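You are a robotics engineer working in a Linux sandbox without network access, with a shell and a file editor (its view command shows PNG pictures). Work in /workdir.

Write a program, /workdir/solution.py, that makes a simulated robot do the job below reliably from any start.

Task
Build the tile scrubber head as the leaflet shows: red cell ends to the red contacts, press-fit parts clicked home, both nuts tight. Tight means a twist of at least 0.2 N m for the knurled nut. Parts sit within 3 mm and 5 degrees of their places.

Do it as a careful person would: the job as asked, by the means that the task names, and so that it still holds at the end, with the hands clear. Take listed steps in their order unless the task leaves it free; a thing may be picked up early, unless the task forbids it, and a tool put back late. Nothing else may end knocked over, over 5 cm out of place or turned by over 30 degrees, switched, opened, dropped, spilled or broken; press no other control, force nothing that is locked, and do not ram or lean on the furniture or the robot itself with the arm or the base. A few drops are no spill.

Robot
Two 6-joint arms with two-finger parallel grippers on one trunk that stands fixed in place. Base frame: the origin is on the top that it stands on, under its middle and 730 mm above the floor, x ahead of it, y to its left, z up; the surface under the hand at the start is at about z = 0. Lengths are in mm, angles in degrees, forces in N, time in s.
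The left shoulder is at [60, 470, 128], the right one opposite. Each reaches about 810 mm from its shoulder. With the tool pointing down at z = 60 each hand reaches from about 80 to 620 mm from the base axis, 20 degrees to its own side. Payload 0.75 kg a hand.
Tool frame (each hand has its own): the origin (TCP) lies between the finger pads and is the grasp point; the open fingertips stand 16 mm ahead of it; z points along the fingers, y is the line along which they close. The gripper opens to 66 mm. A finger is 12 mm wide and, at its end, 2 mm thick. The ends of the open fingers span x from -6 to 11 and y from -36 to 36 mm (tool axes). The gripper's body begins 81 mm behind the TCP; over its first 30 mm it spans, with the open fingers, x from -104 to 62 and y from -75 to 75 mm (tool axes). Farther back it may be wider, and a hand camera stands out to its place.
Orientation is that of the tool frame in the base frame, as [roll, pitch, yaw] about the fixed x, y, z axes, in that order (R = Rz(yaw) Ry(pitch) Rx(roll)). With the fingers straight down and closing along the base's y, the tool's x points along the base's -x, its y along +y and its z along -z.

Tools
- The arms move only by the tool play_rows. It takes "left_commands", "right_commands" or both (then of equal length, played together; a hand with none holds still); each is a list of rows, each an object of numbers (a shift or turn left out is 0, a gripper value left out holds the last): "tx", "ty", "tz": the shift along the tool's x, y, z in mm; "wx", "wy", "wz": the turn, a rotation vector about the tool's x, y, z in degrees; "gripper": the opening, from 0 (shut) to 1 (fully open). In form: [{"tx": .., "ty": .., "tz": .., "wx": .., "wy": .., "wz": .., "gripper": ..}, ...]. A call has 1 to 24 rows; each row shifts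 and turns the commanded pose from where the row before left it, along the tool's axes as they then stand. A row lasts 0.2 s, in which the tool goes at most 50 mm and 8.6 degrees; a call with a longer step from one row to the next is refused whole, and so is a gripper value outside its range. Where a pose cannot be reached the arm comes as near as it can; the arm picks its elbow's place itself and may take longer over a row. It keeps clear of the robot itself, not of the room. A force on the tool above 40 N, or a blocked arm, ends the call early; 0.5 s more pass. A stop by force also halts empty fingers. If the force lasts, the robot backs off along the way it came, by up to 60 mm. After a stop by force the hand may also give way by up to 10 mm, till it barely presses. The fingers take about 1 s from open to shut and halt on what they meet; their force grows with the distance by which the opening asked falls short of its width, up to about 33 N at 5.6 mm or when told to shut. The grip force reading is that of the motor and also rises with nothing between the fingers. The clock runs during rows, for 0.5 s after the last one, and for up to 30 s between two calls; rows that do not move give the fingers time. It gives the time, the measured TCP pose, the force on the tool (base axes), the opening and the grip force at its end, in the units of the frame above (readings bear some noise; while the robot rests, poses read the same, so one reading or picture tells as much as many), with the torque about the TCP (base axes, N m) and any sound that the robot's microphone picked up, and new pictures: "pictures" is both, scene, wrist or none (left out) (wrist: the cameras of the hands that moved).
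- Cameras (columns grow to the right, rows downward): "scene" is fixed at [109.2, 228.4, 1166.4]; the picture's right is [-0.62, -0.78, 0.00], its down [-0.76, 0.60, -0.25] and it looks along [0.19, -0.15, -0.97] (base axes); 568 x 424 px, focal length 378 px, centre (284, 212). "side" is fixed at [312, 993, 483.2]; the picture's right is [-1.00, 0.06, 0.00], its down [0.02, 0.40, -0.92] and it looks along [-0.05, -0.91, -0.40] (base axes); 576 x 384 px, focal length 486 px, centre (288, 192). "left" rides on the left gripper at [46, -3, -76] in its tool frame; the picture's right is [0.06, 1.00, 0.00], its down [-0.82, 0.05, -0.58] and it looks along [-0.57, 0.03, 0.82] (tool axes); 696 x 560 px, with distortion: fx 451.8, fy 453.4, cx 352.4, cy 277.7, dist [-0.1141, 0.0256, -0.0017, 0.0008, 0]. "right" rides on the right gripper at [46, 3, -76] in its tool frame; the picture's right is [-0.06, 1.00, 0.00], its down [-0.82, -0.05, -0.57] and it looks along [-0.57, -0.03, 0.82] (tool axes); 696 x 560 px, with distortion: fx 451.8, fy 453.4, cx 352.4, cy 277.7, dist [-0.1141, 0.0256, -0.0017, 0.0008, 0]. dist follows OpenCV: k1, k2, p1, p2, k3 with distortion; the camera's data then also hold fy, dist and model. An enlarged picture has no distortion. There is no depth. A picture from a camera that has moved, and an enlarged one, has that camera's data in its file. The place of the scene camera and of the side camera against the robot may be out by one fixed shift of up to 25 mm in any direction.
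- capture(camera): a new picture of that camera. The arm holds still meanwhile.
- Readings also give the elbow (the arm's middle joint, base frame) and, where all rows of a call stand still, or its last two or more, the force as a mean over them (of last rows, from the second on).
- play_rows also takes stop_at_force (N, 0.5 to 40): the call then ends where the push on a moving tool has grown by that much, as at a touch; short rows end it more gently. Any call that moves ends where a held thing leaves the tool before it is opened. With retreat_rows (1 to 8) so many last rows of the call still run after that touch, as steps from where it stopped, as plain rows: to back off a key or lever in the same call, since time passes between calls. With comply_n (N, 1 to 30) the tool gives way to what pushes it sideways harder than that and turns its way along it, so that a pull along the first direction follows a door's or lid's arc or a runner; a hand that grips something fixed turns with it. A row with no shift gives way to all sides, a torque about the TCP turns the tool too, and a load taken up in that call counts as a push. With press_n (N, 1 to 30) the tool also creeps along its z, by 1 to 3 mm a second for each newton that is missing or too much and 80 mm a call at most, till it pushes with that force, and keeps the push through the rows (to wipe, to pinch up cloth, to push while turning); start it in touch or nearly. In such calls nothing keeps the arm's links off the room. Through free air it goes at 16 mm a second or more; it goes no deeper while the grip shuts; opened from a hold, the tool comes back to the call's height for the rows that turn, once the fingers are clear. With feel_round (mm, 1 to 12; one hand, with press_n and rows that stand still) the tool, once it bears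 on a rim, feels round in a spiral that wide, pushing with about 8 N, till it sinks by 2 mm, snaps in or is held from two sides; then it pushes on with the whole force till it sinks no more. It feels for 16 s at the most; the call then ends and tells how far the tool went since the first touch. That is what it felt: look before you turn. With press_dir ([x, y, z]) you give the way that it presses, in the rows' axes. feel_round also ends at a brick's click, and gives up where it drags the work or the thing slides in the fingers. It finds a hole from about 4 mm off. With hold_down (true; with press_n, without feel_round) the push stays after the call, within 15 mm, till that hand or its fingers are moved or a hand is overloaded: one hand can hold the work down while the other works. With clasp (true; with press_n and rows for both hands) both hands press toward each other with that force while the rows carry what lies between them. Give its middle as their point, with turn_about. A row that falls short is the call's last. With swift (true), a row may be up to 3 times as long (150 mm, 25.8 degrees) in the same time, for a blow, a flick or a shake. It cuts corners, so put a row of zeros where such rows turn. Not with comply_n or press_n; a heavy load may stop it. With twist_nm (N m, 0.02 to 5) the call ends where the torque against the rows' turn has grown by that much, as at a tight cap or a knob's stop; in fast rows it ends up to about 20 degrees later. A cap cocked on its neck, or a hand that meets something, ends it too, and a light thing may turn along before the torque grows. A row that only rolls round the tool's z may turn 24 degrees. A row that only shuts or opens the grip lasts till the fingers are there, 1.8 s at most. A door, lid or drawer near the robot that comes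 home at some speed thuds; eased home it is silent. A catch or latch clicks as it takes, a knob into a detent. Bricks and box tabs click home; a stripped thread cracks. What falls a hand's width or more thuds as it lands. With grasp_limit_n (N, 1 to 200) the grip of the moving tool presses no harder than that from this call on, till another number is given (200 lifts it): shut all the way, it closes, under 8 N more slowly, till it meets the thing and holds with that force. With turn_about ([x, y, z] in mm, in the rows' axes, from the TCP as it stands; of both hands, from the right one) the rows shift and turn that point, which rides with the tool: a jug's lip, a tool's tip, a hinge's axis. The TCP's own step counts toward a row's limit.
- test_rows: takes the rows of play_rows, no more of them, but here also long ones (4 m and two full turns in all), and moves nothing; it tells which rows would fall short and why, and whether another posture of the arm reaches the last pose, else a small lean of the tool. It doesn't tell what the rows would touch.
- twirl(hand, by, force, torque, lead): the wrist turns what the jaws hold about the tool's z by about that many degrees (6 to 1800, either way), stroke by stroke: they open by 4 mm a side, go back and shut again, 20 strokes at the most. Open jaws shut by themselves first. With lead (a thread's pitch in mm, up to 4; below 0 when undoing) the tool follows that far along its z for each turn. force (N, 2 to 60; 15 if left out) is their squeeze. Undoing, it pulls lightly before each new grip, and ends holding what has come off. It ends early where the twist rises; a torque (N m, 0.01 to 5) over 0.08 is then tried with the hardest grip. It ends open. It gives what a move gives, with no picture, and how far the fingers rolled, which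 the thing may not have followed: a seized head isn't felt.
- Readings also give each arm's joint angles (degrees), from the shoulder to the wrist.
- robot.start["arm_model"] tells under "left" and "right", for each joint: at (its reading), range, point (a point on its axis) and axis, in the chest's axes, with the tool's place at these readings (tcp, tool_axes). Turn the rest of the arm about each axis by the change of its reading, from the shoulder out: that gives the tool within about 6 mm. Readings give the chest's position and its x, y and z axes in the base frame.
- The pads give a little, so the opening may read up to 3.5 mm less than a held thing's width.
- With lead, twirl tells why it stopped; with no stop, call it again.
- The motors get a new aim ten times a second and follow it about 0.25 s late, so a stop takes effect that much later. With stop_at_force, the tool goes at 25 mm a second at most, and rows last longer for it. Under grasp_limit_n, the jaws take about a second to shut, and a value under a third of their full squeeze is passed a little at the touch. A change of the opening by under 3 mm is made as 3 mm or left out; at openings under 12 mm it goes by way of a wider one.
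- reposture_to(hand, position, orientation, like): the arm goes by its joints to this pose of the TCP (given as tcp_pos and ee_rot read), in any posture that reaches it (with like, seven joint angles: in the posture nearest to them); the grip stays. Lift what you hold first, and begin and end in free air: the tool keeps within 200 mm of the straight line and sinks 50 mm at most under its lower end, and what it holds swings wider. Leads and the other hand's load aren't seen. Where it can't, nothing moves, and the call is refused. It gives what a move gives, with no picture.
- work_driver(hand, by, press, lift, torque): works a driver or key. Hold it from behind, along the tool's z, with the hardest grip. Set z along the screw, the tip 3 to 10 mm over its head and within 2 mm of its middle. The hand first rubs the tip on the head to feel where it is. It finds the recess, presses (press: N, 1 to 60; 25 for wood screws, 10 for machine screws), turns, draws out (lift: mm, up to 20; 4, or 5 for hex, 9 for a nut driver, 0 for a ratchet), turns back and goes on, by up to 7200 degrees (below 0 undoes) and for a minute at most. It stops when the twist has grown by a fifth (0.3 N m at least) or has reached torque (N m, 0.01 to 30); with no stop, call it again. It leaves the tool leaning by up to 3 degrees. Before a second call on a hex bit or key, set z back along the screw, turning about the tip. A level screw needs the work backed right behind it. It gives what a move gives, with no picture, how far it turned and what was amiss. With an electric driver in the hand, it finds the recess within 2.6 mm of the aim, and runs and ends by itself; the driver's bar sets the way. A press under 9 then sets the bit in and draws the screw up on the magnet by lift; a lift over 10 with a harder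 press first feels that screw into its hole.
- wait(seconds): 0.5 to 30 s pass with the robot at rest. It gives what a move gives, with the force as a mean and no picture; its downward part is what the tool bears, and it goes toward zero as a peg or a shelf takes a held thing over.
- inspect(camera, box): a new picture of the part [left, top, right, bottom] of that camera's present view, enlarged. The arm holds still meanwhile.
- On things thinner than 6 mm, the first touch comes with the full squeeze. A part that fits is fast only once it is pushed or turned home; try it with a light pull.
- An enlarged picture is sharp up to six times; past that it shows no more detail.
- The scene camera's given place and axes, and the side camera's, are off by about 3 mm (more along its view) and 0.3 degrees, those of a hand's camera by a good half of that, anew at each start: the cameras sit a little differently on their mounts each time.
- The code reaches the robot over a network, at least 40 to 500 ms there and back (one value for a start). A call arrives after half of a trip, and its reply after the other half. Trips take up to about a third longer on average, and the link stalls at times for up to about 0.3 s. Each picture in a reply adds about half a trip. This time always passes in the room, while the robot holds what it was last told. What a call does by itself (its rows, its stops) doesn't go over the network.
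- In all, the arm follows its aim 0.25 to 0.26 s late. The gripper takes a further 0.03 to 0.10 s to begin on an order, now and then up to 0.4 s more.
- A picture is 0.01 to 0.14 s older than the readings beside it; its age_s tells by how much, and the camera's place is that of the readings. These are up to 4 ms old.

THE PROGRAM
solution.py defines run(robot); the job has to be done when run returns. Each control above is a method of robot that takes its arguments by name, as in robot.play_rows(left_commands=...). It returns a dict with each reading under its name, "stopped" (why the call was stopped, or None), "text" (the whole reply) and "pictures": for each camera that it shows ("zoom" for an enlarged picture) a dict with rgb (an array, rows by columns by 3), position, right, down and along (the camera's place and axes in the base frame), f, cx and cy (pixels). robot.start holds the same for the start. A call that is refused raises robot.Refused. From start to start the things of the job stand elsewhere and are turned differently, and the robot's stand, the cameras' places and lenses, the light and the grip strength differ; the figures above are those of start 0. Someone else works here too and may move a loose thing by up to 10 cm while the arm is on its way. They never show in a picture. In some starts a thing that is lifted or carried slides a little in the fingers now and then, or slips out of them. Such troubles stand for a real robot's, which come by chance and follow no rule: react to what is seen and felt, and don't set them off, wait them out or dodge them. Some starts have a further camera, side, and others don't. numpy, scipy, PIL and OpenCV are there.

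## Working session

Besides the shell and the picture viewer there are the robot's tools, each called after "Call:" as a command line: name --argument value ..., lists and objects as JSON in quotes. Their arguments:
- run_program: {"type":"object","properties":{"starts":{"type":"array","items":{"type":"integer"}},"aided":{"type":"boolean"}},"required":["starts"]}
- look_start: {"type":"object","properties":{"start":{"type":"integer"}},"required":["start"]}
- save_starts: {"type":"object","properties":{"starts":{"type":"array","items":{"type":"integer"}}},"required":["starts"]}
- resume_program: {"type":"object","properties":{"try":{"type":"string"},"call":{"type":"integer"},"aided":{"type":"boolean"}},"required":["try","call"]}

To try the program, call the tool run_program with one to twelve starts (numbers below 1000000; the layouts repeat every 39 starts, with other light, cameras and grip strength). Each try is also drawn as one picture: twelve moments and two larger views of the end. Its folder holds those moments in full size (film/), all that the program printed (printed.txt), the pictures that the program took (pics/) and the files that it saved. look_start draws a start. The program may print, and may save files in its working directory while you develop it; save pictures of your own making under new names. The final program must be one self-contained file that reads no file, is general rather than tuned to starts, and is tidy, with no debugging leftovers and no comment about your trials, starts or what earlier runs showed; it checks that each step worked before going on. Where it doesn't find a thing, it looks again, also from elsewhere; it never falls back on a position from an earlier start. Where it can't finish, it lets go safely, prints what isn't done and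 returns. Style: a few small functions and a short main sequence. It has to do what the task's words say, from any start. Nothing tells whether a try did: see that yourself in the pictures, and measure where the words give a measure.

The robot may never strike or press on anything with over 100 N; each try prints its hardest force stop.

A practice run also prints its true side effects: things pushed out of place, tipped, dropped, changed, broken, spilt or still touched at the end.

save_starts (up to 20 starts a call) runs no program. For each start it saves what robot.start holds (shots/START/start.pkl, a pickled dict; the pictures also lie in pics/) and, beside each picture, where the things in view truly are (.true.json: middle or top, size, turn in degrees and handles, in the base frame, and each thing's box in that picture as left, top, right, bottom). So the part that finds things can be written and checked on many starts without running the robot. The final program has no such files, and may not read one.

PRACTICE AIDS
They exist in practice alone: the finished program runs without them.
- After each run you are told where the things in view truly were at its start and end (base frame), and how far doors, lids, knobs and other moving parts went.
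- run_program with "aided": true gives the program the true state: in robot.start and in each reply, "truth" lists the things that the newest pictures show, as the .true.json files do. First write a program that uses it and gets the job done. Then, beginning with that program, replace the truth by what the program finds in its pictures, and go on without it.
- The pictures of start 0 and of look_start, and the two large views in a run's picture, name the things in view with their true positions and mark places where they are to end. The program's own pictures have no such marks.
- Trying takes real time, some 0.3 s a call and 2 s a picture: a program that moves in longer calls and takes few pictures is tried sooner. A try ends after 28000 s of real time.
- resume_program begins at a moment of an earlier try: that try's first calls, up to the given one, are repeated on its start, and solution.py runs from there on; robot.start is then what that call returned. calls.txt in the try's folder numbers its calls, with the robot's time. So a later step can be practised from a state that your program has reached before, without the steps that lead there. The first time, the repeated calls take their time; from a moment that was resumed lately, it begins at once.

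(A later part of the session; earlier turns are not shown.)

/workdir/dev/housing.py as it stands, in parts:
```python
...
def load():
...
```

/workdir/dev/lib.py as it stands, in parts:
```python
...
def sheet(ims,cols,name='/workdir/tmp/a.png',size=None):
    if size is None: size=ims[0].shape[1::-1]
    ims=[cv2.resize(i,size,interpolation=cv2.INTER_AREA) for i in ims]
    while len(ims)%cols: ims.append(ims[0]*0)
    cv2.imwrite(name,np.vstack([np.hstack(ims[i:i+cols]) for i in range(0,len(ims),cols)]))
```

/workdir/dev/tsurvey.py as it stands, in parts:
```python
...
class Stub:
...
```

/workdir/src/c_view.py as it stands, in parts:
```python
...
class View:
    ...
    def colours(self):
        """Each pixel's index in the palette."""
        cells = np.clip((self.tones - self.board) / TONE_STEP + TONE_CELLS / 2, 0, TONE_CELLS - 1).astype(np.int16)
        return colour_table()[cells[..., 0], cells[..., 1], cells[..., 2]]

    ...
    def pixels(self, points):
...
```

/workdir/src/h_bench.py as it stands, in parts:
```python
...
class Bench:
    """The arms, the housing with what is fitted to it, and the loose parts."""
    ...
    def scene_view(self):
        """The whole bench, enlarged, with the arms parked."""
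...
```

```bash
cd /workdir; cat src/f_arm.py src/g_plan.py
```

```text
# ---------------------------------------------------------------- the arms

OPEN, TIP, PAD = 66.0, 15.6, 3.3  # widest opening; the fingertips' place along the tool's z, and their middle along its x
PARK = np.array([99.0, -17, 106, 0, 91, -90])
LOWEST, HIGHEST = np.array([[-60, -45, 25, -100, 25, -155], [140, 66, 150, 100, 122, 155]])
PLAY = np.array([0.15, 1.15, 0.5, 0.2, 0.45, 0.2])  # degrees by which friction keeps each joint behind its aim
STROKE = np.array([0.25, 0.8, 0.5, 0.4, 0.5, 0.5])  # degrees of travel after which it trails evenly
SPRING = np.array([6.0, 5.4, 5.0, 1.5, 1.0, 0.5])  # N m for each degree
LASTING = np.array([1, 1, 1, 3, 3, 3, 15, 15, 4.0])  # spread of the errors in the joints' zeros and the stand's place
PASSING = np.array([0.1, 0.15, 0.15, 0.25, 0.25, 0.25])  # spread of the joint errors that change with the posture
FINGER_SECTIONS = np.array([(TIP, -1.7, 8.5, 1.2), (-42, -13, 21, 21), (-45, -20, 27, 23), (-52, -24, 29, 24), (-76, -20, 20, 24)])


class Setback(Exception):
    """A step went wrong in a way that a fresh try may mend."""


def finger_shape(side):
    shape, sections = Shape(), [box((x0, x1), (0, side * thick), [z]) for z, x0, x1, thick in FINGER_SECTIONS]
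    return shape.solid(sections[0] + sections[1]).solid(sum(sections[1:], []))


def fingertips(width):
    """The outline of both fingertips as the hand's camera sees it."""
    shape = Shape(1.0).solid(box((0, 1), (0, 1), (-101, -100)))
    for side in (-1, 1):
        near, far = (8.54, side * width / 2, TIP), (-1.66, side * width / 2, TIP)
        shape.line(near, far, weight=2).line(far, (-7.7, far[1], -20)).line(near, (16.33, near[1] + side * 13.2, -20))
    return shape


def lattice(spacing, *spans):
    """Points on the surface of a box."""
    points = np.array(box(*(np.linspace(low, high, math.ceil((high - low) / spacing) + 1) for low, high in spans)))
    return points[(np.isclose(points, points.min(axis=0)) | np.isclose(points, points.max(axis=0))).any(axis=1)]


def finger_points():
    """Points round both shut fingers."""
    rims = []
    for z in (TIP, 12, 8, 4, 0, -5, -10, -16, -22, -28, -35, -45, -52, -64):
        x0, x1, thick = (np.interp(-z, -FINGER_SECTIONS[:, 0], column) for column in FINGER_SECTIONS.T[1:])
        rim = lattice(5 if z > -25 else 9, (x0, x1), (0.01, thick))
        rims += [np.c_[rim * (1, side), np.full(len(rim), z)] for side in (-1, 1)]
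    return np.vstack(rims).astype(np.float32)


FINGERS, FINGER_POINTS = [finger_shape(-1), finger_shape(1)], finger_points()
BODY_POINTS = np.vstack([lattice(14, (-33, 33), (-76, 76), (-102, -74)), lattice(14, (38, 62), (-22, 22), (-96, -73)),
                         lattice(21, (-120, -60), (-37, 37), (-138, -93)),
                         *(circle(38, z, (0, 0), 10) for z in range(-240, -110, 25))]).astype(np.float32)


def headroom(terrain, tools, points, opening=0.0):
    """The least height over the terrain of points that ride with the tool; the opening spreads them along its y."""
    tools = tools.astype(np.float32)
    spread = np.sign(points[:, 1]) * np.asarray(opening, np.float32)[..., None] / 2
    return terrain.clearance(points @ tools[..., :3, :3].swapaxes(-1, -2) + tools[..., None, :3, 3]
                             + spread[..., None] * tools[..., None, :3, 1])


def eased(count):
    return (1 - np.cos(np.linspace(0, math.pi, count + 1)[1:, None])) / 2


class Arm:
    """One arm: where its tool truly is, as pictures have shown, and how to aim its soft joints."""

    def __init__(self, robot, hand):
        self.robot, self.hand, self.side = robot, hand, SIDE[hand]
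        self.origin = np.zeros(3)
        self.errors, self.spread = np.zeros(15), np.diag(np.r_[LASTING, PASSING] ** 2)
        self.joints = inverse(hand, self.read_pose(robot.start))
        self.aim, self.bias, self.way = self.joints, np.zeros(6), np.zeros(6)
        self.load, self.hold, self.sounds = None, None, ""
        self.take(robot.start)
        self.mount = self.true_mount(robot.start["pictures"][hand])

    def read_pose(self, reply):
        return frame(reply[f"{self.hand}_tcp_pos"], Rotation.from_euler("xyz", reply[f"{self.hand}_ee_rot"], degrees=True).as_matrix())

    def take(self, reply):
        joints = inverse(self.hand, self.read_pose(reply))
        kept = np.r_[np.ones(9), np.full(6, 0.9 * math.exp(-norm(joints - self.joints) / 20))]
        self.errors = self.errors * kept
        self.spread = self.spread * np.outer(kept, kept) + np.diag((1 - kept ** 2) * np.r_[LASTING, PASSING] ** 2)
        self.reply, self.joints, self.width = reply, joints, reply[f"{self.hand}_gripper_width"]
        self.sounds += " ".join(line for line in reply["text"].splitlines() if "sound" in line or "heard" in line)

    def true_mount(self, picture):
        """The camera's pose in the tool's frame, set right by the fingertips in its picture."""
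        view, tips = View(picture, inv(self.read_pose(self.reply)) @ camera_pose(picture)), fingertips(self.width)
        starts = [frame(view.pose[:3, :3] @ [*shift / view.scale_at(UP * TIP), depth])
                  for _, shift in best_shifts(view, tips, np.eye(4), 30, 2, 4) for depth in (-3, 0, 3)]
        fit = max((refine(view, tips, start, np.eye(4), firmness(1.7, 0.15), (8, 6, 4, 3, 2)) for start in starts), key=lambda f: f.score)
        return inv(fit.pose) @ view.pose if fit.score > 0.5 else view.pose

    # -- where the tool is

    def tool(self, joints=None):
        """The tool's true pose in the world at these joint readings, or at the present ones."""
        joints = (self.joints if joints is None else joints) + self.errors[:6] + self.errors[9:]
        return shifted(forward(self.hand, joints)[0], self.errors[6:9] - self.origin)

    def solve(self, poses):
        """The joint readings at which the tool truly has these poses."""
        return inverse(self.hand, frame(self.origin - self.errors[6:9]) @ poses) - self.errors[:6] - self.errors[9:]

    def levers(self, point):
        """How each of the errors moves a point that rides with the tool."""
        joints = jacobian(self.hand, self.joints + self.errors[:6], point + self.origin - self.errors[6:9])
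        return np.hstack([joints, np.eye(6, 3), joints])

    def doubt(self, pose):
        """Covariance of where a thing that truly has this pose appears to the hand's camera."""
        levers = self.levers(pose[:3, 3])
        return levers @ self.spread @ levers.T

    def learn(self, fit, pose, spread):
        """Takes in a fit of a thing whose pose is known to within spread; gives the thing's likeliest pose."""
        levers, total = self.levers(pose[:3, 3]), self.doubt(pose) + spread
        pose = nudged(pose, spread @ np.linalg.solve(total, gap(pose, fit.pose)))
        gain, seen = self.spread @ levers.T @ np.linalg.inv(self.doubt(pose)), inv(self.tool()) @ fit.pose
        for _ in range(3):
            self.errors = self.errors + gain @ gap(self.tool() @ seen, pose)
        shrink = np.linalg.solve(fit.information @ total + np.eye(6), fit.information)
        self.spread = self.spread - self.spread @ levers.T @ shrink @ levers @ self.spread
        return pose

    def fingers(self):
        """The fingers, as screens for a view."""
        return [(shape, self.tool() @ frame((0, side * self.width / 2, 0)), 1.2) for shape, side in zip(FINGERS, (-1, 1))]

    # -- moving

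    def play(self, aims, opening=None, **options):
        """Sends the aim through these joint angles; the opening is set with the first row."""
        rows, pose = [], forward(self.hand, self.aim)[0]
        for aim in aims:
            start, step = pose, gap(pose, forward(self.hand, aim)[0])
            count = int(max(norm(step[:3]) / 49, norm(step[3:]) / 8.4)) + 1
            for index in range(count):
                last, pose = pose, nudged(start, step * (index + 1) / count)
                local = inv(last) @ pose
                rows.append(dict(zip(("tx", "ty", "tz", "wx", "wy", "wz"), np.r_[local[:3, 3], turn_of(local)].round(5).tolist())))
        if opening is not None:
            rows[0]["gripper"] = float(np.clip(opening / OPEN, 0, 1))
        for first in range(0, len(rows), 24):
            self.take(self.robot.play_rows(**{f"{self.hand}_commands": rows[first:first + 24]}, **options))
            if self.reply["stopped"]:
                self.aim, self.way = self.joints, np.zeros(6)
                raise Setback(self.reply["stopped"])
        self.aim = aims[-1]

    def follow(self, path, opening=None, push=0.0, free=True):
        """Leads the joints along a path, ahead of their friction, and adds a growing downward push (N)."""
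        aims, last = [], self.joints
        bearing = -math.degrees(1e-3) * self.levers(apply(self.tool(), (0, 0, TIP)))[2, :6] / SPRING
        for index, joints in enumerate(path):
            way = np.where(np.abs(joints - last) > 0.01, np.sign(joints - last), self.way)
            if np.abs((way - self.way) * PLAY).max() > 0.35:
                aims.append(last + self.bias + PLAY * np.where(way == self.way, way, 0.8 * way))
            self.way, last = way, joints
            aims.append(joints + self.bias + PLAY * way + bearing * push * (index + 1) / len(path))
        self.play(aims, opening)
        if free:
            self.bias = np.clip(self.bias + 0.7 * (last - self.joints), -3, 3)

    def line(self, goal, stride):
        """The joint path of a straight move of the tool, with at most stride millimetres a row."""
        start = self.tool()
        step = gap(start, goal)
        shares = eased(max(2, math.ceil(1.5 * max(norm(step[:3]) / stride, norm(step[3:]) / 7))))
        return self.solve(np.array([nudged(start, step * share) for share in shares]))

    def settle(self, goal, within, point=(0, 0, TIP), tries=4):
        """Comes down on a pose with all joints sliding, till a point of the tool is that near its place."""
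        for _ in range(tries):
            end, above = self.solve(np.array([goal, shifted(goal, 8 * UP)]))
            stroke = np.where(end < above, -1, 1) * np.maximum(np.abs(end - above), STROKE)
            self.follow([*self.line(self.tool(end - stroke), 30), end - 0.6 * stroke, end - 0.2 * stroke, end])
            if norm((apply(self.tool(), point) - apply(goal, point)) * (1, 1, 0.35)) < within:
                break

    def dip(self, depth):
        """The turn of the shoulder alone that lowers the tool by this much."""
        return np.eye(6)[1] * -depth / self.levers(self.tool()[:3, 3])[2, 1]

    def relax(self):
        """Takes all push off the joints."""
        self.way = np.zeros(6)
        self.play([self.aim + share * (self.joints + self.bias - self.aim) for share in (0.5, 1.0)])

    def set_fingers(self, opening):
        self.play([self.aim], opening)

    def picture(self):
        self.play([self.aim], pictures="wrist")
        return self.reply["pictures"][self.hand]

    def margin(self, terrain, tools, opening):
        """The least height over the terrain of the hand and its load, at each of these tool poses."""
        heights = [headroom(terrain, tools, FINGER_POINTS, opening), headroom(terrain, tools, BODY_POINTS)]
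        if self.load:
            heights.append(headroom(terrain, tools, apply(self.hold, self.load.kind.skin).astype(np.float32)))
        return np.min(heights, axis=0)

    def way_up(self, terrain, joints, opening):
        """Joint path from a pose straight up till the hand and its load are in the clear."""
        tool = self.tool(joints)
        rise = float(np.clip(6 - self.margin(terrain, tool, opening), 0, 120))
        return [joints, *(self.solve(shifted(tool, UP * height)) for height in np.linspace(0, rise, math.ceil(rise / 8) + 1)[1:])]

    def travel(self, terrain, goal, opening=None):
        """Goes up, over and down to these joint angles, well clear of the terrain."""
        width = max(self.width, opening or 0)
        up, down = self.way_up(terrain, self.joints, self.width), self.way_up(terrain, goal, width)[::-1]
        options = []
        for lift in np.outer((0, 3, 6, 10, 15, 21, 28, 36), np.eye(6)[1]):
            corners = [up[-1], up[-1] - lift, down[0] - lift, down[0]]
            path = self.paced(corners, 0.3)
            tools = np.array([self.tool(joints) for joints in path])
            room = np.minimum(self.margin(terrain, tools, width), self.margin(BLANKET, tools, width))
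            wanted = [room[end] + 0.3 * norm(tools[:, :3, 3] - tools[end, :3, 3]) + 0.3 * norm(path - path[end]) for end in (0, -1)]
            options.append(((np.minimum(np.minimum(*wanted), 22) - room).max(), corners))
            if options[-1][0] < 1.5:
                break
        if len(up) > 1:
            self.follow(self.paced(up, 0.25), free=False)
        self.follow(self.paced(min(options, key=lambda option: option[0])[1], 0.95), opening)
        if len(down) > 1:
            self.follow(self.paced(down, 0.25))

    def paced(self, corners, pace):
        """The rows of a joint path, at that share of the top speed, with an eased start and end."""
        dense = np.vstack([corners[0], *(np.linspace(a, b, int(norm(b - a) / 6) + 2)[1:] for a, b in zip(corners, corners[1:]))])
        tools = [forward(self.hand, joints)[0] for joints in dense]
        steps = np.array([gap(a, b) for a, b in zip(tools, tools[1:])])
        rows = np.r_[0, np.cumsum(np.maximum(norm(steps[:, :3]) / 45, norm(steps[:, 3:]) / 8.2) / pace + 1e-6)]
        speeds = np.minimum(np.arange(1, math.ceil(rows[-1]) + 3) / 2.5, 1)
        times = np.cumsum(np.minimum(speeds, speeds[::-1]))
        return np.column_stack([np.interp(times * rows[-1] / times[-1], rows, column) for column in dense.T])


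BLANKET = Terrain([])
BLANKET.heights[:] = 40.0
# ---------------------------------------------------------------- choosing grips

Grips = collections.namedtuple("Grips", "poses widths costs")  # poses of the tool in the part's frame
REGRIP = 7.0


class Ground:
    """The terrain that a hand has to clear, with a tight and a roomy margin."""

    def __init__(self, terrain):
        self.tight, self.roomy = terrain.grown(2), terrain.grown(6)


@functools.cache
def grips_of(kind):
    """All ways to hold a part by its handles; the cost grows as the pads' hold gets shorter."""
    found = []
    for rank, handle in enumerate(kind.handles):
        anchors = np.linspace(handle.low + 3.5, handle.high - 3, 2 + (handle.high - handle.low > 12))
        fingers = FINGER_POINTS + np.outer(np.sign(FINGER_POINTS[:, 1]), (0, handle.width / 2 + 1.5, 0))
        for pitch, anchor, depth, offset in itertools.product(np.arange(-180, 180, 7.5), anchors, (2.2, 6), {handle.offset, -handle.offset}):
            tool = frame((0, offset, anchor), ry(180 + pitch)) @ frame((-PAD, 0, depth - TIP))
            x, _, z = apply(inv(tool), np.outer(np.arange(handle.low + 0.25, handle.high, 0.5), UP)).T
            hold = 0.5 * np.sum((z < TIP) & (z > -TIP) & (np.abs(x - PAD) < 5 + 0.18 * (TIP - z)))
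            tool = frame(rotation=rz(handle.yaw)) @ tool
            if hold > 3.5 and kind.rough.depth_of(apply(tool, fingers)).max() < -0.9:
                shallow = depth < 3 and abs(math.sin(math.radians(pitch))) > 0.3
                found.append((tool, handle.width, 0.8 * rank + 5 * max(0, 1 - hold / 12) ** 2 + shallow))
    return Grips(*map(np.array, zip(*found)))


def posture_costs(arm, tools):
    """How awkward each tool pose is for the arm; infinite outside its joints' ranges."""
    joints = arm.solve(tools)
    crowding = np.maximum(0, 1 - np.minimum(joints - LOWEST, HIGHEST - joints) / 15)
    skyward = np.maximum(0, tools[..., 2, :3] @ arm.mount[:3, 2] + 0.6)
    costs = 2 * (crowding ** 2).sum(axis=-1) + (joints[..., 3] / 50) ** 2 + 3 * skyward + (tools[..., 2, 1] / 0.3) ** 2
    return np.where((crowding < 1).all(axis=-1), costs, np.inf)


def grip_costs(arm, kind, placings, grips, ground, seated=False, slack=0.0):
    """For each placing (they differ in yaw and place only) and each grip: the least cost, and the spin that has it."""
    local = kind.spins[:, None] @ grips.poses
    first, widths = placings[0] @ local, np.broadcast_to(grips.widths, local.shape[:2])
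    usable = (first[..., 2, 2] < -0.46) & (np.abs(first[..., 2, 1]) < 0.36)
    own = Terrain([(kind.rough, placings[0])]).grown(2)
    usable[usable] = np.minimum(headroom(own, first[usable], FINGER_POINTS, widths[usable] + 12),
                                headroom(own, first[usable], BODY_POINTS)) > 0.7 - slack
    tools = placings[:, None] @ local[usable]
    costs = posture_costs(arm, tools) + (1 + seated) * 7.5 * (1 + tools[..., 2, 2])
    reached = np.isfinite(costs)
    tools, openings = tools[reached], np.broadcast_to(widths[usable] + (5 if seated else 10), costs.shape)[reached]
    height = np.minimum(headroom(ground.tight, tools, FINGER_POINTS, openings), headroom(ground.roomy, tools, BODY_POINTS))
    cramped = headroom(ground.roomy, tools, FINGER_POINTS, openings) < np.minimum(height - 1, 2)
    costs[reached] += np.where(height > 0.7 - slack, 1.5 * cramped + 0.8 * np.maximum(0, 2.5 - height), np.inf)
    table = np.full((len(placings), *usable.shape), np.inf)
    table[:, usable] = costs
    return table.min(axis=1), table.argmin(axis=1)


class Route:
    """The cheapest way for a part to its seat: straight there, or by setting it down and taking it anew."""

    def __init__(self, seat, grounds, spot):
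        self.seat, self.kind, self.grounds, self.spot = seat, seat.kind, grounds, spot
        self.grips = grips_of(self.kind)
        self.final = {arm: self.costs(arm, seat.pose[None], seated=True)[0][0] for arm in grounds}

    def costs(self, arm, placings, grips=None, **options):
        return grip_costs(arm, self.kind, placings, grips or self.grips, self.grounds[arm], **options)

    def stages(self):
        """For each of the part's rests, its placings at the free spot."""
        stages = [posed(self.kind, self.spot, self.kind.headings(rest, 30)) for rest in self.kind.rests]
        for placings in stages:
            placings[:, 2, 3] += self.spot[2] - apply(placings[0], self.kind.corners)[:, 2].min()
        return stages

    def onward(self):
        """The cost that remains with each grip of each arm, and from each placing at the free spot."""
        tables = {arm: np.vstack([self.costs(arm, placings)[0] for placings in self.stages]) for arm in self.grounds}
        held = self.final
        for _ in range(3):
            lying = REGRIP + np.min([tables[arm] + self.grips.costs + held[arm] for arm in tables], axis=(0, 2))
            held = {arm: np.minimum(self.final[arm], (tables[arm] + lying[:, None]).min(axis=0)) for arm in tables}
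        return held, lying

    def pick(self, pose, favourite=None):
        """Cost, arm, tool pose and width of the best grip on a part at this pose; a favourite arm and tool pose count."""
        def best(remaining):
            options = []
            for arm, (costs, spins) in tables.items():
                tools = pose @ self.kind.spins[spins[0]] @ self.grips.poses
                total = costs[0] + self.grips.costs + remaining[arm]
                if favourite:
                    total = total + 3 * (arm is not favourite[0]) + np.minimum(norm(norm(tools[:, :3, :3] - favourite[1][:3, :3])), 1)
                options.append((total.min(), arm, tools[total.argmin()], self.grips.widths[total.argmin()]))
            return min(options, key=lambda option: option[0])

        tables = {arm: self.costs(arm, pose[None]) for arm in self.grounds}
        direct = best(self.final)
        return direct if direct[0] < REGRIP + 5 else best(self.onward[0])

    def place(self, arm):
        """Where the part in this hand goes next, and whether that is its seat."""
        grip = Grips(inv(arm.hold)[None], np.array([arm.width + 1]), None)
        (cost,), (spin,) = self.costs(arm, self.seat.pose[None], grip, seated=True, slack=4.0)
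        if cost[0] > REGRIP + 4:
            costs, spins = (np.concatenate(column)[:, 0] for column in zip(*(self.costs(arm, p, grip, slack=2.5) for p in self.stages)))
            costs = costs + self.onward[1]
            if costs.min() < cost[0]:
                return np.vstack(self.stages)[costs.argmin()] @ self.kind.spins[spins[costs.argmin()]], False
        if not np.isfinite(cost[0]):
            raise Setback("there is no way to set the part down as it is held")
        return self.seat.pose @ self.kind.spins[spin[0]], True
```

```bash
cd /workdir; cat src/h_bench.py src/i_work.py
```

```text
# ---------------------------------------------------------------- the bench: what is where

def blocks(*boxes):
    shape = Shape()
    for corners in boxes:
        shape.solid(corners)
    return shape


BOARD = blocks(box((-160, 168.5), (-449, 449), (TABLE, 0)), box((-85, -74), (-103, 103), (0, 10)),
               *(box((-58, 58), (k * 121, k * 131), (0, 10)) for k in (-1, 1)))
FENCES = blocks(box((168, 360), (-280, 345), [TABLE]) + box((253, 360), (-280, 345), [133]) + box([360], (-280, 345), [320]),
                box((175, 360), (335, 530), (TABLE, 12)), box((285, 360), (-700, 700), (TABLE, 900)),
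                box((-520, 360), (-700, -603), (TABLE, 900)))
BOARD_POINTS = np.array(box(range(-150, 160, 20), range(-440, 450, 20), [0.0]))
KIN = [[PLATE], [RING], [DISC], [LOCK], [DRIVE], [CELL], [IDLER], [MODULE], [MOTOR], [NUT, FUSE, PINION]]  # alike in colour
STILL = np.zeros((6, 6))


def variance(shift, angle):
    return np.linalg.inv(firmness(shift, angle))


class Part:
    def __init__(self, kind, pose):
        self.kind, self.pose = kind, pose

    @property
    def middle(self):
        return apply(self.pose, self.kind.middle)


def pieces(parts):
    return [(part.kind.rough, part.pose) for part in parts]


def realigned(view, pose, shift):
    """The pose, swung about the camera till it has moved by that many pixels."""
    eye, swing = view.pose[:3, 3], turn(np.degrees(view.pose[:3, :3] @ [-shift[1], shift[0], 0] / view.focal[0]))
    return frame(eye + swing @ (pose[:3, 3] - eye), swing @ pose[:3, :3])


def enlarged(robot, scene, points, fineness=1.4):
    """One picture of the part of the scene around these points, pieced together from enlargements."""
    zoom = min(6.0, fineness / scene.scale_at(points.mean(axis=0)))
    pixels = np.clip(scene.pixels(points), 0, scene.size - 1)
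    low, high, tile = np.floor(pixels.min(axis=0)), pixels.max(axis=0) + 1, np.floor(scene.size / zoom)
    canvas = np.zeros((*np.ceil((high - low) * zoom).astype(int)[::-1], 3), np.uint8)
    centre = (scene.centre + 0.5 - low) * zoom
    for cell in np.unique((pixels - low) // (tile - 2), axis=0):
        corner = np.minimum(low + cell * (tile - 2), scene.size - tile)
        piece = robot.inspect(camera="scene", box=[*map(int, corner), *map(int, corner + tile)])["pictures"]["zoom"]
        k = zoom * scene.focal[0] / piece["f"]
        shift = centre - k * np.array([piece["cx"], piece["cy"]]) + 0.5 * (k - 1)
        cv2.warpAffine(piece["rgb"], np.c_[k * np.eye(2), shift], canvas.shape[1::-1], canvas, borderMode=cv2.BORDER_TRANSPARENT)
    return dict(rgb=canvas, f=zoom * scene.focal[0], cx=centre[0], cy=centre[1])


def rough_housing(scene):
    """The housing's place in the base frame, from the teal of its rim."""
    points = np.array(box(range(200, 600, 20), range(-400, 400, 20), [-TABLE]))
    scene.board = scene.tone_at(points)
    spots = scene.on_plane(np.argwhere(scene.likeness(["teal"]) > 0)[:, ::-1], RIM - TABLE - 10)
    for _ in range(2):
        near = (np.abs(points[:, None, :2] - spots[:, :2]) < (85, 132)).all(axis=2)
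        best = points[near.sum(axis=1).argmax()]
        points = best + box(range(-40, 41, 4), range(-40, 41, 4), [0])
    inside = spots[(np.abs(spots[:, :2] - best[:2]) < (100, 150)).all(axis=1)]
    return frame((*np.percentile(inside[:, :2], (3, 97), axis=0).mean(axis=0), -TABLE))


def identify(view, kinds, wanted, floor, known):
    """Those of the wanted parts (kinds alike in colour) that a view shows."""
    spots = []
    for kind in kinds:
        on_table = lambda point: -310 < point[0] < 200 and abs(point[1]) < 600
        for fit in locate(view, kind, floor, on_table, 10 * UP, known, len(wanted) + 3) if kind in wanted else []:
            middle = apply(fit.pose, kind.middle)
            spot = next((spot for place, spot in spots if norm(place[:2] - middle[:2]) < 1.2 * min(kind.radius, 45)), None)
            if spot is None:
                spots.append((middle, {kind: fit}))
            else:
                spot.setdefault(kind, fit)
    merits = np.array([[spot[kind].merit if kind in spot else 0 for _, spot in spots] for kind in wanted])
    pairs = zip(*linear_sum_assignment(np.maximum(merits, 0.35), maximize=True))
    return [Part(wanted[row], spots[column][1][wanted[row]].pose) for row, column in pairs if merits[row, column] > 0.35]


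class Bench:
    """The arms, the housing with what is fitted to it, and the loose parts."""

    def __init__(self, robot):
        self.robot, self.arms = robot, [Arm(robot, hand) for hand in SIDE]
        self.loose, self.fitted, self.seats, self.tones, self.busy = [], [], [], {}, None
        self.origin = self.scene_pose = None

    def assembly(self):
        return Group([(HOUSING, np.eye(4)), *pieces(self.fitted)])

    def floor(self, parts=()):
        """What a loose part can lie on."""
        return Terrain([(BOARD, np.eye(4)), *self.assembly().pieces, *pieces(parts)])

    def grounds(self, without=None):
        """For each arm, all that it has to clear."""
        common = Terrain([(FENCES, np.eye(4))], self.floor([part for part in self.loose if part is not without]))
        grounds = {}
        for arm in self.arms:
            at = shoulder(arm.hand)[:2]
            robot = Shape().turned([(65, 0, 0), (65, 900, 0)]).turned([(100, 0, 0), (100, 22, 0), (70, 22, 0), (70, 175, 0)], at)
            robot.solid(box((-200, 100), (arm.side * 110, arm.side * 700), (0, 600)))
            grounds[arm] = Ground(Terrain([(robot, frame(-self.origin))], common))
        return grounds

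    def use(self, arm):
        """Parks the other arm, or both."""
        if self.busy not in (None, arm):
            self.busy.travel(self.grounds()[self.busy].roomy, PARK)
        self.busy = arm

    # -- the scene camera

    def scene_view(self):
        """The whole bench, enlarged, with the arms parked."""
        self.use(None)
        picture = self.robot.capture(camera="scene")["pictures"]["scene"]
        if self.scene_pose is None:
            self.scene_pose = inv(rough_housing(View(picture))) @ camera_pose(picture)
        area = np.array(box(range(-310, 211, 20), range(-600, 601, 20), [5.0]))
        view = View(enlarged(self.robot, View(picture, self.scene_pose), area), self.scene_pose)
        if self.origin is None:
            self.find_housing(view, camera_pose(picture))
        view.board = self.tones.setdefault("scene", view.tone_at(BOARD_POINTS))
        return view

    def find_housing(self, view, camera):
        starts = [frame(view.on_plane(view.pixels(np.zeros(3)) + shift, 0)[0]) for _, shift in best_shifts(view, HOUSING, np.eye(4), 60, 3, 3)]
        fit = max((refine(view, HOUSING, start, start, firmness(25, (0.3, 0.3, 3)), (6, 4, 3, 2, 2, 2)) for start in starts), key=lambda f: f.score)
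        if fit.score < 0.35:
            self.scene_pose = None
            raise Setback("the housing is not to be seen")
        self.scene_pose = view.pose = inv(fit.pose) @ view.pose
        self.origin = np.r_[(camera @ inv(view.pose))[:2, 3], -TABLE]
        for arm in self.arms:
            arm.origin = self.origin
        redness = [[view.tones[tuple(view.pixels(np.array([x, y + end * 35.2, DECK + 16])).round().astype(int)[::-1])][1]
                    for end in (-1, 1)] for x, y in CRADLES]
        self.seats = leaflet_steps([(-1, 1)[np.argmax(ends)] for ends in redness])

    def survey(self):
        """Finds all loose parts anew."""
        view = self.scene_view()
        self.loose = []
        self.spot_parts(view, KIN)

    def missing(self, kinds):
        have = collections.Counter(part.kind for part in self.loose + self.fitted)
        return list((collections.Counter(seat.kind for seat in self.seats if seat.kind in kinds) - have).elements())

    def spot_parts(self, view, groups):
        """Adds those missing parts of these groups that the view shows."""
        stand = Shape().turned([(100, 0, 0), (100, 70, 0)])
        stands = [(stand, frame(shoulder(hand) * (1, 1, 0) - self.origin)) for hand in SIDE]
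        for kinds in filter(self.missing, groups):
            floor = self.floor([part for part in self.loose if part.kind is PLATE])
            taken = [(BUSHES if part.kind is PLATE else part.kind.rough, part.pose) for part in self.loose + self.fitted]
            for part in identify(view, kinds, self.missing(kinds), floor, stands + taken + [(HOUSING, np.eye(4))]):
                flat = resting(part.kind, part.pose, floor)
                if flat is None:
                    part.pose = grounded(view, part.kind, part.pose[None], floor)[0]
                else:
                    flat, level = posed(part.kind, part.middle, flat[None, :3, :3]), apply(flat, part.kind.corners)[:, 2].min()
                    part.pose = grounded(view, part.kind, flat, level=level)[0]
                self.loose.append(part)

    # -- the hands' cameras

    def hand_view(self, arm):
        view = View(arm.picture(), arm.tool() @ arm.mount, arm.fingers(), self.tones.get(arm.hand))
        if arm.load:
            view.screens.append((arm.load.kind.rough, arm.tool() @ arm.hold, 2.5))
        return view

    def register(self, arm, view):
        """Learns where the arm truly is from the assembly in its picture."""
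        assembly, place = self.assembly(), np.eye(4)
        stiffness = np.linalg.inv(arm.doubt(place))
        fit = refine(view, assembly, place, place, stiffness, (10, 6, 4, 3, 2))
        for reach in (24, 72):
            if fit.score < 0.55:
                starts = [realigned(view, place, shift) for _, shift in best_shifts(view, assembly, place, reach, 4, 3)]
                fits = [refine(view, assembly, start, place, stiffness, (16, 12, 8, 8, 5, 3, 2)) for start in starts]
                fit = max([fit, *fits], key=lambda fit: fit.score)
        if fit.score > 0.4:
            before = arm.tool()
            arm.learn(fit, place, STILL)
            view.move(arm.tool() @ inv(before))
        return fit.score > 0.4

    def calibrate(self, arm):
        """Shows the housing to a hand's camera from several sides."""
        self.use(arm)
        ground, seen = self.grounds()[arm], 0
        for x, y, tilt, lean, spin in ((-50, 70, 15, 0, 0), (-10, 60, 15, 20, 70), (-50, 40, 15, -20, -70), (-70, 90, 10, 0, 20)):
            point = np.array([x, -arm.side * y, 170])
            heading = math.degrees(math.atan2(*(point + self.origin - shoulder(arm.hand))[1::-1]))
            arm.travel(ground.roomy, arm.solve(frame(point, rz(heading) @ rx(lean) @ ry(180 - tilt) @ rz(spin))), OPEN)
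            view = self.hand_view(arm)
            if self.register(arm, view):
                self.tones.setdefault(arm.hand, view.tone_at(BOARD_POINTS))
                seen += 1
            if seen == 3:
                return
        if not seen:
            raise Setback(f"the {arm.hand} hand does not see the housing")

    def sight(self, arm, part, thorough):
        """Measures a loose part anew with a hand's camera; False if it is not there."""
        kind, view = part.kind, self.hand_view(arm)
        others = [other for other in self.loose if other is not part]
        floor, like = self.floor([other for other in others if other.kind is PLATE]), view.likeness(kind.colours)
        if thorough:
            fit = recognise(view, kind, like, part.middle, floor)
        else:
            fit = search(view, kind, like, part.pose[None], 4.0, firmness(2.5, 2.5))
        if thorough and fit.merit < 0.6:
            known = pieces([other for other in others + self.fitted if set(other.kind.colours) & set(kind.colours)])
            near = lambda point: norm(point - part.middle) < 130
            fit = max([fit, *locate(view, kind, floor, near, part.middle, known)], key=lambda fit: fit.merit)
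        if fit.merit < 0.4:
            return False
        flat, part.pose = resting(kind, fit.pose, floor), fit.pose
        if flat is not None:
            spread = variance((10, 10, 0.4), (0.3, 0.3, 10))
            fit = refine(view, kind.shape, fit.pose, flat, np.linalg.inv(arm.doubt(flat) + spread), (3, 2))
            part.pose = arm.learn(fit, flat, spread)
        return True
# ---------------------------------------------------------------- handling the parts

def matched(kind, pose, like):
    """The same placing of a part, spun about its axis till it is most like another pose."""
    local = pose[:3, :3].T @ like[:3, :3]
    spin = math.degrees(math.atan2(local[1, 0] - local[0, 1], local[0, 0] + local[1, 1]))
    return pose @ frame(rotation=rz(180 * round(spin / 180) if kind.boxy else spin))


def turned_spread(rotation, shift, angle):
    """Information matrix for standard deviations that are given along turned axes."""
    axes = np.kron(np.eye(2), rotation[:3, :3])
    return axes @ firmness(shift, angle) @ axes.T


def standing_off(tool):
    """A pose from which the hand's camera overlooks the place of a grip."""
    return shifted(tool, 25 * UP - 45 * tool[:3, 2])


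def approach(bench, part, route):
    """Brings a hand over a loose part and measures it; gives the arm, the grip's pose and its width."""
    cost, arm, tool, width = route.pick(part.pose)
    for _ in range(4):
        if not np.isfinite(cost):
            raise Setback("no hand can take the part where it lies")
        bench.use(arm)
        arm.travel(bench.grounds()[arm].roomy, arm.solve(standing_off(tool)), OPEN)
        if not bench.sight(arm, part, thorough=True):
            raise Setback("the part is not where it was seen")
        last, (cost, arm, tool, width) = (arm, tool), route.pick(part.pose, (arm, tool))
        if arm is last[0] and norm(gap(last[1], tool)) < 45 and np.isfinite(cost):
            return arm, tool, width
    raise Setback("the part is not seen the same way twice")


def pick(bench, part, route):
    """Takes a loose part; gives the arm that holds it."""
    arm, tool, width = approach(bench, part, route)
    opening, before = min(width + 22, OPEN), part.pose
    rise = np.clip(apply(before, part.kind.corners)[:, 2].max() + 3 - apply(tool, (PAD, 0, TIP))[2], 9, 24)
    arm.travel(route.grounds[arm].roomy, arm.solve(shifted(tool, rise * UP)), opening)
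    if not bench.sight(arm, part, thorough=False):
        raise Setback("the part is not where it was seen")
    tool = matched(part.kind, part.pose, before) @ inv(before) @ tool
    room = [headroom(route.grounds[arm].roomy, tool, FINGER_POINTS, width + more) for more in (10, 22)]
    if room[1] < min(room[0] - 1, 2):
        arm.set_fingers(width + 10)
    if norm(gap(arm.tool(), tool)[:2]) > 2.5:
        arm.settle(shifted(tool, rise * UP), 2.0, tries=2)
    arm.follow(arm.line(tool, 8))
    if norm(gap(arm.tool(), tool)[:3] * (1, 1, 1.3)) > 2.0:
        arm.settle(tool, 1.3, tries=3)
    arm.set_fingers(0)
    if not width - 4.5 < arm.width < width + 2.5:
        let_go(bench, arm, width)
        raise Setback("the fingers missed the part")
    hold = inv(arm.tool()) @ part.pose
    arm.load, arm.hold = part, shifted(hold, (0, (inv(tool) @ part.pose)[1, 3] - hold[1, 3], 0))
    bench.loose.remove(part)
    arm.follow(arm.line(shifted(arm.tool(), 22 * UP), 8), free=False)
    check_hold(arm, bench.hand_view(arm), 1.5)
    return arm


def let_go(bench, arm, width):
    """Opens the fingers a little, and lifts them off."""
    arm.relax()
    arm.set_fingers(width + 7)
    arm.load = None


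def check_hold(arm, view, doubt, screens=()):
    """Measures how the part sits in the fingers; doubt is about how far (mm) it may have slid."""
    kind, tool = arm.load.kind, arm.tool()
    view.screens = arm.fingers() + list(screens)
    pose, stiffness = tool @ arm.hold, turned_spread(tool, (doubt, 0.4 * doubt, doubt), (doubt, 3 * doubt, 1.5 * doubt))
    fit = polish(view, kind, pose, stiffness)
    if fit.score < 0.5:
        pivot = tool @ frame((PAD, 0, TIP - 6))
        swung = np.array([pivot @ frame(rotation=ry(angle)) @ inv(pivot) @ pose for angle in range(-48, 49, 6)])
        wider = search(view, kind, view.likeness(kind.colours), swung, 8.0, turned_spread(tool, (3, 1, 3), (2, 6, 4)), 5)
        fit = max(fit, wider, key=lambda fit: fit.evidence)
    if fit.score > 0.3:
        arm.hold = inv(tool) @ matched(kind, fit.pose, pose)
    return fit


def set_down(bench, arm, placing, ground):
    """Stands the part on the table."""
    part, width = arm.load, arm.width
    arm.travel(ground.roomy, arm.solve(shifted(placing, 12 * UP) @ inv(arm.hold)))
    check_hold(arm, bench.hand_view(arm), 0.7)
    tool = placing @ inv(arm.hold)
    arm.settle(shifted(tool, 7 * UP), 3.0, tries=2)
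    arm.follow(arm.line(shifted(tool, -3 * UP), 3), free=False)
    part.pose = placing
    let_go(bench, arm, width + 5)
    bench.loose.append(part)


def measure(bench, arm, doubt=0.7):
    """The pose of the part in the hand against the assembly, from a fresh picture."""
    view = bench.hand_view(arm)
    bench.register(arm, view)
    check_hold(arm, view, doubt, [(bench.assembly(), np.eye(4), -0.3)])
    return arm.tool() @ arm.hold


def line_up(bench, arm, seat, placing, ground):
    """Holds the part just over the mouth of its seat."""
    mouth = shifted(placing, seat.depth * UP)
    foot = seat.kind.middle * (seat.kind is CELL)
    arm.travel(ground.roomy, arm.solve(shifted(mouth, 12 * UP) @ inv(arm.hold)))
    for attempt in range(5):
        pose = measure(bench, arm)
        hover = arm.tool(arm.solve(mouth @ inv(arm.hold)) - arm.dip(4))
        miss = gap(pose @ frame(foot), hover @ arm.hold @ frame(foot))
        if attempt and norm(miss[:2]) < 0.6 + 0.15 * attempt and abs(miss[2]) < 2.5 and norm(miss[3:]) < 1.5 + 0.2 * attempt:
            break
        arm.settle(hover, 0.55, apply(arm.hold, foot))
    return pose


def seated_pose(bench, arm, seat, pose):
    """The fit of a part that the hand has left at its seat."""
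    view = bench.hand_view(arm)
    bench.register(arm, view)
    view.screens.append((bench.assembly(), np.eye(4), -0.3))
    return polish(view, seat.kind, pose, firmness((0.3, 0.3, 2), (2, 2, 5)))


def insert(bench, arm, seat, placing, ground):
    """Brings the part in the hand to its seat."""
    part, width = arm.load, arm.width
    height = line_up(bench, arm, seat, placing, ground)[2, 3] - placing[2, 3]
    arm.follow([arm.joints + arm.dip(depth) for depth in np.linspace(0, height - seat.depth + 7, 7)[1:]], free=False)
    height = measure(bench, arm)[2, 3] - placing[2, 3]
    for _ in range(3):
        step = min(height + 2, 14)
        arm.follow(arm.line(shifted(arm.tool(), -step * UP), 3), free=False)
        height, last = measure(bench, arm)[2, 3] - placing[2, 3], height
        if last - height < 0.7 * step:
            break
    for push in (8, 16, 24)[:3 if seat.push else 1]:
        arm.follow([arm.joints + arm.dip(depth) for depth in (0.5, 1.0, 1.5)], push=push, free=False)
        pose = measure(bench, arm)
    let_go(bench, arm, width)
    arm.follow(arm.line(shifted(arm.tool(), 25 * UP), 8))
    part.pose = seated_pose(bench, arm, seat, pose).pose
    bench.fitted.append(part)


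def free_spot(bench, grounds):
    """A place on the table, before the board, with the most room round it."""
    terrain = next(iter(grounds.values())).roomy
    spots = np.array(box([-212], range(-120, 121, 30), [TABLE]))
    crowd = [sum(norm(part.middle - spot) < part.kind.radius + 90 for part in bench.loose) + abs(abs(spot[1]) - 60) / 1e3 for spot in spots]
    return spots[np.argmin(crowd)]


def fit_part(bench, seat):
    """Brings a loose part of the seat's kind to that seat."""
    part = min((part for part in bench.loose if part.kind is seat.kind), key=lambda part: norm(part.middle - seat.pose[:3, 3]))
    grounds = bench.grounds(part)
    route = Route(seat, grounds, free_spot(bench, grounds))
    for _ in range(5):
        arm = pick(bench, part, route)
        placing, final = route.place(arm)
        if final:
            return insert(bench, arm, seat, placing, grounds[arm])
        set_down(bench, arm, placing, grounds[arm])
    raise Setback("the part could not be turned the right way up")
```

```bash
cd /workdir; cat dev/lib.py dev/tsurvey.py dev/fitlib.py; cat tmp/o2.txt; ls runs; ls runs/010_start0 runs/010_start0/pics
```

```text
import glob,pickle,sys,time
for f in sorted(glob.glob('/workdir/src/[a-y]_*.py')): exec(compile(open(f).read(),f,'exec'))
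np.set_printoptions(precision=2,suppress=True,linewidth=200)
def rpose(r,h): return frame(r[h+'_tcp_pos'],Rotation.from_euler('xyz',r[h+'_ee_rot'],degrees=True).as_matrix())
def draw(view,items,k=1,gamma=.65,im=None):
    if im is None: im=(255*(view.rgb[:,:,::-1]/255.)**gamma).astype(np.uint8); im=cv2.resize(im,None,fx=k,fy=k,interpolation=cv2.INTER_CUBIC)
    for it in items:
        shape,pose=it[:2];col=it[2] if len(it)>2 else (255,0,255)
        _,e=view.visible_edges(shape,pose)
        for p in view.pixels(apply(pose,e[:,:3])): cv2.circle(im,tuple(((p+.5)*k*16-8).astype(int)),14,col,-1,cv2.LINE_AA,4)
    return im
def sheet(ims,cols,name='/workdir/tmp/a.png',size=None):
    if size is None: size=ims[0].shape[1::-1]
    ims=[cv2.resize(i,size,interpolation=cv2.INTER_AREA) for i in ims]
    while len(ims)%cols: ims.append(ims[0]*0)
    cv2.imwrite(name,np.vstack([np.hstack(ims[i:i+cols]) for i in range(0,len(ims),cols)]))
exec(open('/workdir/dev/lib.py').read())
class Stub:
    def __init__(s,L): s.start=L['start'];s.L=L
    def capture(s,camera): return s.L['park']
def enlarged(robot,scene,points): return robot.L['mosaic']
def bench_of(s):
    L=pickle.load(open(f'/workdir/runs/010_start{s}/log.pkl','rb'))
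    b=Bench(Stub(L));b.survey();return b,L
if __name__=='__main__':
  for s in map(int,sys.argv[1:]):
    t=time.time();b,L=bench_of(s);print('start',s,'origin',b.origin,'%.1fs'%(time.time()-t),'missing',[k.name for g in KIN for k in b.missing(g)],[x.pose[2,:3] @ [0,1,0] for x in b.seats[3:5]])
    tr=L['start']['truth'];D=[]
    for T in tr:
        c=[p for p in b.loose if p.kind.name.split()[-1] in T['name'] and p.kind.name.split()[0] in T['name']]
        if not c: print('  none for',T['name']);continue
        p=min(c,key=lambda p:norm(p.middle+b.origin-T['centre']));D.append((T,p,p.middle+b.origin-T['centre']))
    m=np.median([d for *_,d in D],axis=0);print('  shift',m)
    for T,p,d in D:
        tl=tilt_of(p.pose)-(90 if p.kind is CELL else 0)
        if norm(d-m*[1,1,0])>4 or abs(tl-T['tilt'])>4: print('  ',T['name'],d-m*[1,1,0],'tilt %.0f true %.0f'%(tl,T['tilt']),p.middle)
    pickle.dump([(p.kind.name,p.pose) for p in b.loose]+[b.origin],open(f'/workdir/tmp/survey{s}.pkl','wb'))
exec(open('/workdir/dev/lib.py').read())
def finger_shape(sign):
    sh=Shape()
    def sec(z,x0,x1,t): return [[x,sign*y,z] for x in (x0,x1) for y in (0,t)]
    sh.solid(sec(15.2,-2.6,8.2,1.2)+sec(-42,-21,21,21)).solid(sec(-42,-21,21,21)+sec(-45,-22,27,23)+sec(-52,-24,29,24)+sec(-76,-20,20,24))
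    return sh
FING=[finger_shape(-1),finger_shape(1)]
def wrist_view(r,h,pic=None):
    pic=pic or r['pictures'][h];T=rpose(r,h);w=r[h+'_gripper_width']
    return View(pic,screens=[(f,T@frame([0,s*w/2,0]),1.2) for f,s in zip(FING,(-1,1))])
def realign(view,pose,shift):
    # turn about the eye so that the pose moves by this pixel shift
    eye=view.pose[:3,3];c=view.pose[:3,:3]
    R=turn(np.degrees(c@np.array([-shift[1],shift[0],0])/view.focal[0]))
    return frame(eye+R@(pose[:3,3]-eye),R@pose[:3,:3])
def fit_params(build,P,free,obs,rounds=(4,3,2,2),sig=3.0):
    """obs: list of dict(view,pose,prior,stiff). joint fit of params."""
    for reach in rounds:
        sh=build(P);n=len(free);H=np.eye(n)/sig**2;g=np.zeros(n)
        alt=[build({**P,k:P[k]+.002}) for k in free];sc=[]
        for o in obs:
            v=o['view'];f=refine(v,sh,o['pose'],o['prior'],o['stiff'],(reach,reach));o['pose']=f.pose;o['score']=f.score;sc.append(f.score)
            idx,e=v.visible_edges(sh,o['pose'])
            if len(e)<12: continue
            pts,px,nr=v.trace(e,o['pose']);off,st=v.match(px,nr,reach+1);A=v.pull(pts,nr,o['pose'][:3,3]);eye=apply(inv(o['pose']),v.pose[:3,3])
            n0=len(sh.candidates(eye));B=[]
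            for a in alt:
                c=a.candidates(eye)
                B.append(((v.pixels(apply(o['pose'],c[idx,:3]))-px)*nr).sum(1)/.002 if len(c)==n0 else np.zeros(len(idx)))
            B=np.array(B).T;w=e[:,6]*st/(1+(off/(.6*reach))**2)**2
            Haa=(A.T*w)@A+o['stiff'];Hab=(A.T*w)@B;ga=(A.T*w)@off-o['stiff']@gap(o['prior'],o['pose'])
            H+=(B.T*w)@B-Hab.T@np.linalg.solve(Haa,Hab);g+=(B.T*w)@off-Hab.T@np.linalg.solve(Haa,ga)
        d=np.linalg.solve(H,g)
        for k,x in zip(free,d): P[k]+=float(np.clip(x*1.2,-2,2))
        print('reach',reach,'score %.3f'%np.mean(sc),'max step %.2f'%np.abs(d).max())
    print({k:round(P[k],2) for k in P})
    return P
start 5 origin [390.43  -0.26  17.  ] 12.0s missing [] [np.float64(1.0), np.float64(1.0)]
  shift [-5.01 -5.71  0.  ]
   brush ring [  31.38 -143.16   -0.5 ] tilt 0 true 0 [ 110.94 -358.61   14.5 ]
   motor [  54.21 -539.62  -14.85] tilt 107 true 90 [ 215.76 -196.08   -0.85]
   battery cell [ 1.19  0.52 -4.1 ] tilt -0 true 5 [-122.25   60.07    8.9 ]
start 6 origin [399.17  -0.29  17.  ] 11.5s missing [] [np.float64(1.0), np.float64(1.0)]
  shift [ 3.48 -5.58  0.  ]
   brush ring [-52.31 154.89  -0.5 ] tilt 0 true 0 [  80.  -215.4   14.5]
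   motor [ 202.84 -374.01    2.85] tilt 114 true 90 [196.15 191.71  -0.15]
   battery cell [ 1.68  0.38 -4.1 ] tilt -0 true 5 [-122.     60.09    8.9 ]
start 7 origin [390.76 -45.77  17.  ] 12.2s missing [] [np.float64(1.0), np.float64(1.0)]
  shift [-4.58 -1.11 -0.03]
   brush ring [  55.18 -152.1    -0.5 ] tilt 0 true 0 [ 134.83 -367.44   14.5 ]
   drive gear [-2.82 -4.22  5.12] tilt 33 true 34 [144.83 465.44  22.12]
   motor [ 104.89 -212.02  -17.  ] tilt 90 true 90 [208.54 113.64  -3.  ]
   battery cell [ 1.34  1.35 -4.1 ] tilt -0 true 5 [-122.     61.01    8.9 ]
start 8 origin [403.66  -1.28  17.  ] 10.3s missing [] [np.float64(1.0), np.float64(1.0)]
  shift [ 8.2  -6.31  0.  ]
   idler gear [-0.46 -0.22  2.06] tilt 9 true 0 [118.09 437.75  10.06]
   motor [-373.66  176.13  -17.  ] tilt 90 true 90 [-226.12  526.1    -3.  ]
   control module [  6.63  -4.93 -17.  ] tilt 0 true 0 [151.18 -97.96  -4.  ]
   battery cell [ 1.55 -0.65 -4.1 ] tilt -0 true 5 [-121.91   59.31    8.9 ]
start 9 origin [405.25   8.98  17.  ] 10.0s missing [] [np.float64(1.0), np.float64(1.0)]
  shift [9.68 3.87 0.  ]
   motor [-248.3  -965.18  -17.  ] tilt 90 true 90 [-100.87 -605.29   -3.  ]
   control module [  6.64  -2.07 -17.  ] tilt 0 true 0 [149.07   7.82  -4.  ]
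   battery cell [ 1.38 -0.27 -4.1 ] tilt -0 true 5 [-122.19   59.62    8.9 ]
002_start1
003_start2
004_start0
005_start0
005_start1
005_start2
006_start0
006_start1
006_start2
006_start3
006_start4
006_start7
006_start9
007_start0
007_start18
007_start8
007_start9
008_start0
008_start9
009_start0
009_start9
010_start0
010_start1
010_start2
010_start3
010_start4
010_start5
010_start6
010_start7
010_start8
010_start9
runs/010_start0:
calls.txt
film
film.png
log.pkl
pics
printed.txt
solution.py

runs/010_start0/pics:
000_left.json
000_left.png
000_right.json
000_right.png
000_scene.json
000_scene.png
000_side.json
000_side.png
002_scene.json
002_scene.png
003_zoom.json
003_zoom.png
004_zoom.json
004_zoom.png
005_zoom.json
005_zoom.png
006_zoom.json
006_zoom.png
007_zoom.json
007_zoom.png
008_zoom.json
008_zoom.png
009_zoom.json
009_zoom.png
010_zoom.json
010_zoom.png
011_zoom.json
011_zoom.png
```

View /workdir/start0/pics/000_scene.png

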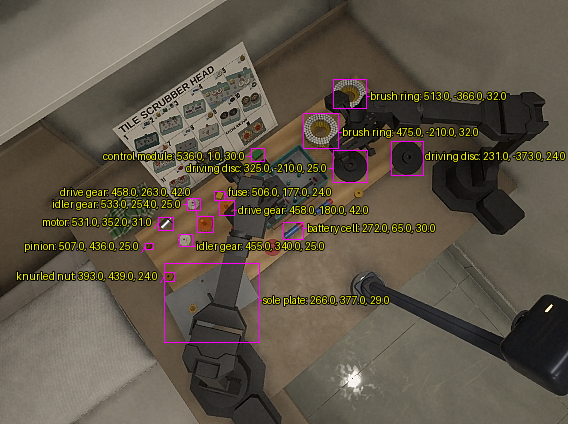

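```bash
cd /workdir; cat > tmp/mot.py <<'E'
exec(open('/workdir/dev/tsurvey.py').read().split("if __name__")[0])
ims=[]
for s in range(10):
    L=pickle.load(open(f'/workdir/runs/010_start{s}/log.pkl','rb'))
    b=Bench(Stub(L));v=b.scene_view()
    T=[t for t in L['start']['truth'] if t['name']=='motor'][0]
    p=np.array(T['centre'])-b.origin
    x,y=v.pixels(p).astype(int)
    im=v.rgb[y-50:y+50,x-50:x+50,::-1]
    cols=np.array([(60,120,180),(90,110,130),(170,170,170),(50,50,50),(255,255,255),(0,220,255),(0,130,255),(0,0,255),(0,200,0),(255,100,0),(160,160,0)],np.uint8)
    ims+=[(255*(im/255.)**.7).astype(np.uint8),cols[v.colours[y-50:y+50,x-50:x+50]]]
    if s==5: cv2.imwrite('tmp/b.png',np.hstack([v.rgb[:,:,::-1],cols[v.colours]])[::2,::2])
    print(s,p,T['tilt'])
sheet(ims,8,size=(220,220))
E
OMP_NUM_THREADS=1 python3 tmp/mot.py
```

```text
0 [138.1  346.89  14.  ] 90
1 [129.5  331.87  23.  ] 0
2 [125.04 490.28  -3.  ] 90
3 [147.1  337.54  14.  ] 90
4 [151.03 382.18  14.  ] 90
5 [166.57 349.26  14.  ] 90
6 [-10.17 571.29  -3.  ] 90
7 [108.24 326.77  14.  ] 90
8 [139.34 356.28  14.  ] 90
9 [137.75 356.02  14.  ] 90Traceback (most recent call last):
  File "/workdir/tmp/mot.py", line 14, in <module>
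    sheet(ims,8,size=(220,220))
    ~~~~~^^^^^^^^^^^^^^^^^^^^^^
  File "<string>", line 14, in sheet
cv2.error: OpenCV(4.12.0) /io/opencv/modules/imgproc/src/resize.cpp:4208: error: (-215:Assertion failed) !ssize.empty() in function 'resize'
```

```bash
cd /workdir; sed -i 's/im=v.rgb\[y-50:y+50,x-50:x+50,::-1\]/im=np.pad(v.rgb,((60,60),(60,60),(0,0)))[y+10:y+110,x+10:x+110,::-1]/; s/cols\[v.colours\[y-50:y+50,x-50:x+50\]\]/cols[np.pad(v.colours,60)[y+10:y+110,x+10:x+110]]/' tmp/mot.py; OMP_NUM_THREADS=1 python3 tmp/mot.py
```

```text
0 [138.1  346.89  14.  ] 90
1 [129.5  331.87  23.  ] 0
2 [125.04 490.28  -3.  ] 90
3 [147.1  337.54  14.  ] 90
4 [151.03 382.18  14.  ] 90
5 [166.57 349.26  14.  ] 90
6 [-10.17 571.29  -3.  ] 90
7 [108.24 326.77  14.  ] 90
8 [139.34 356.28  14.  ] 90
9 [137.75 356.02  14.  ] 90Traceback (most recent call last):
  File "/workdir/tmp/mot.py", line 14, in <module>
    sheet(ims,8,size=(220,220))
    ~~~~~^^^^^^^^^^^^^^^^^^^^^^
  File "<string>", line 14, in sheet
cv2.error: OpenCV(4.12.0) /io/opencv/modules/imgproc/src/resize.cpp:4208: error: (-215:Assertion failed) !ssize.empty() in function 'resize'
```

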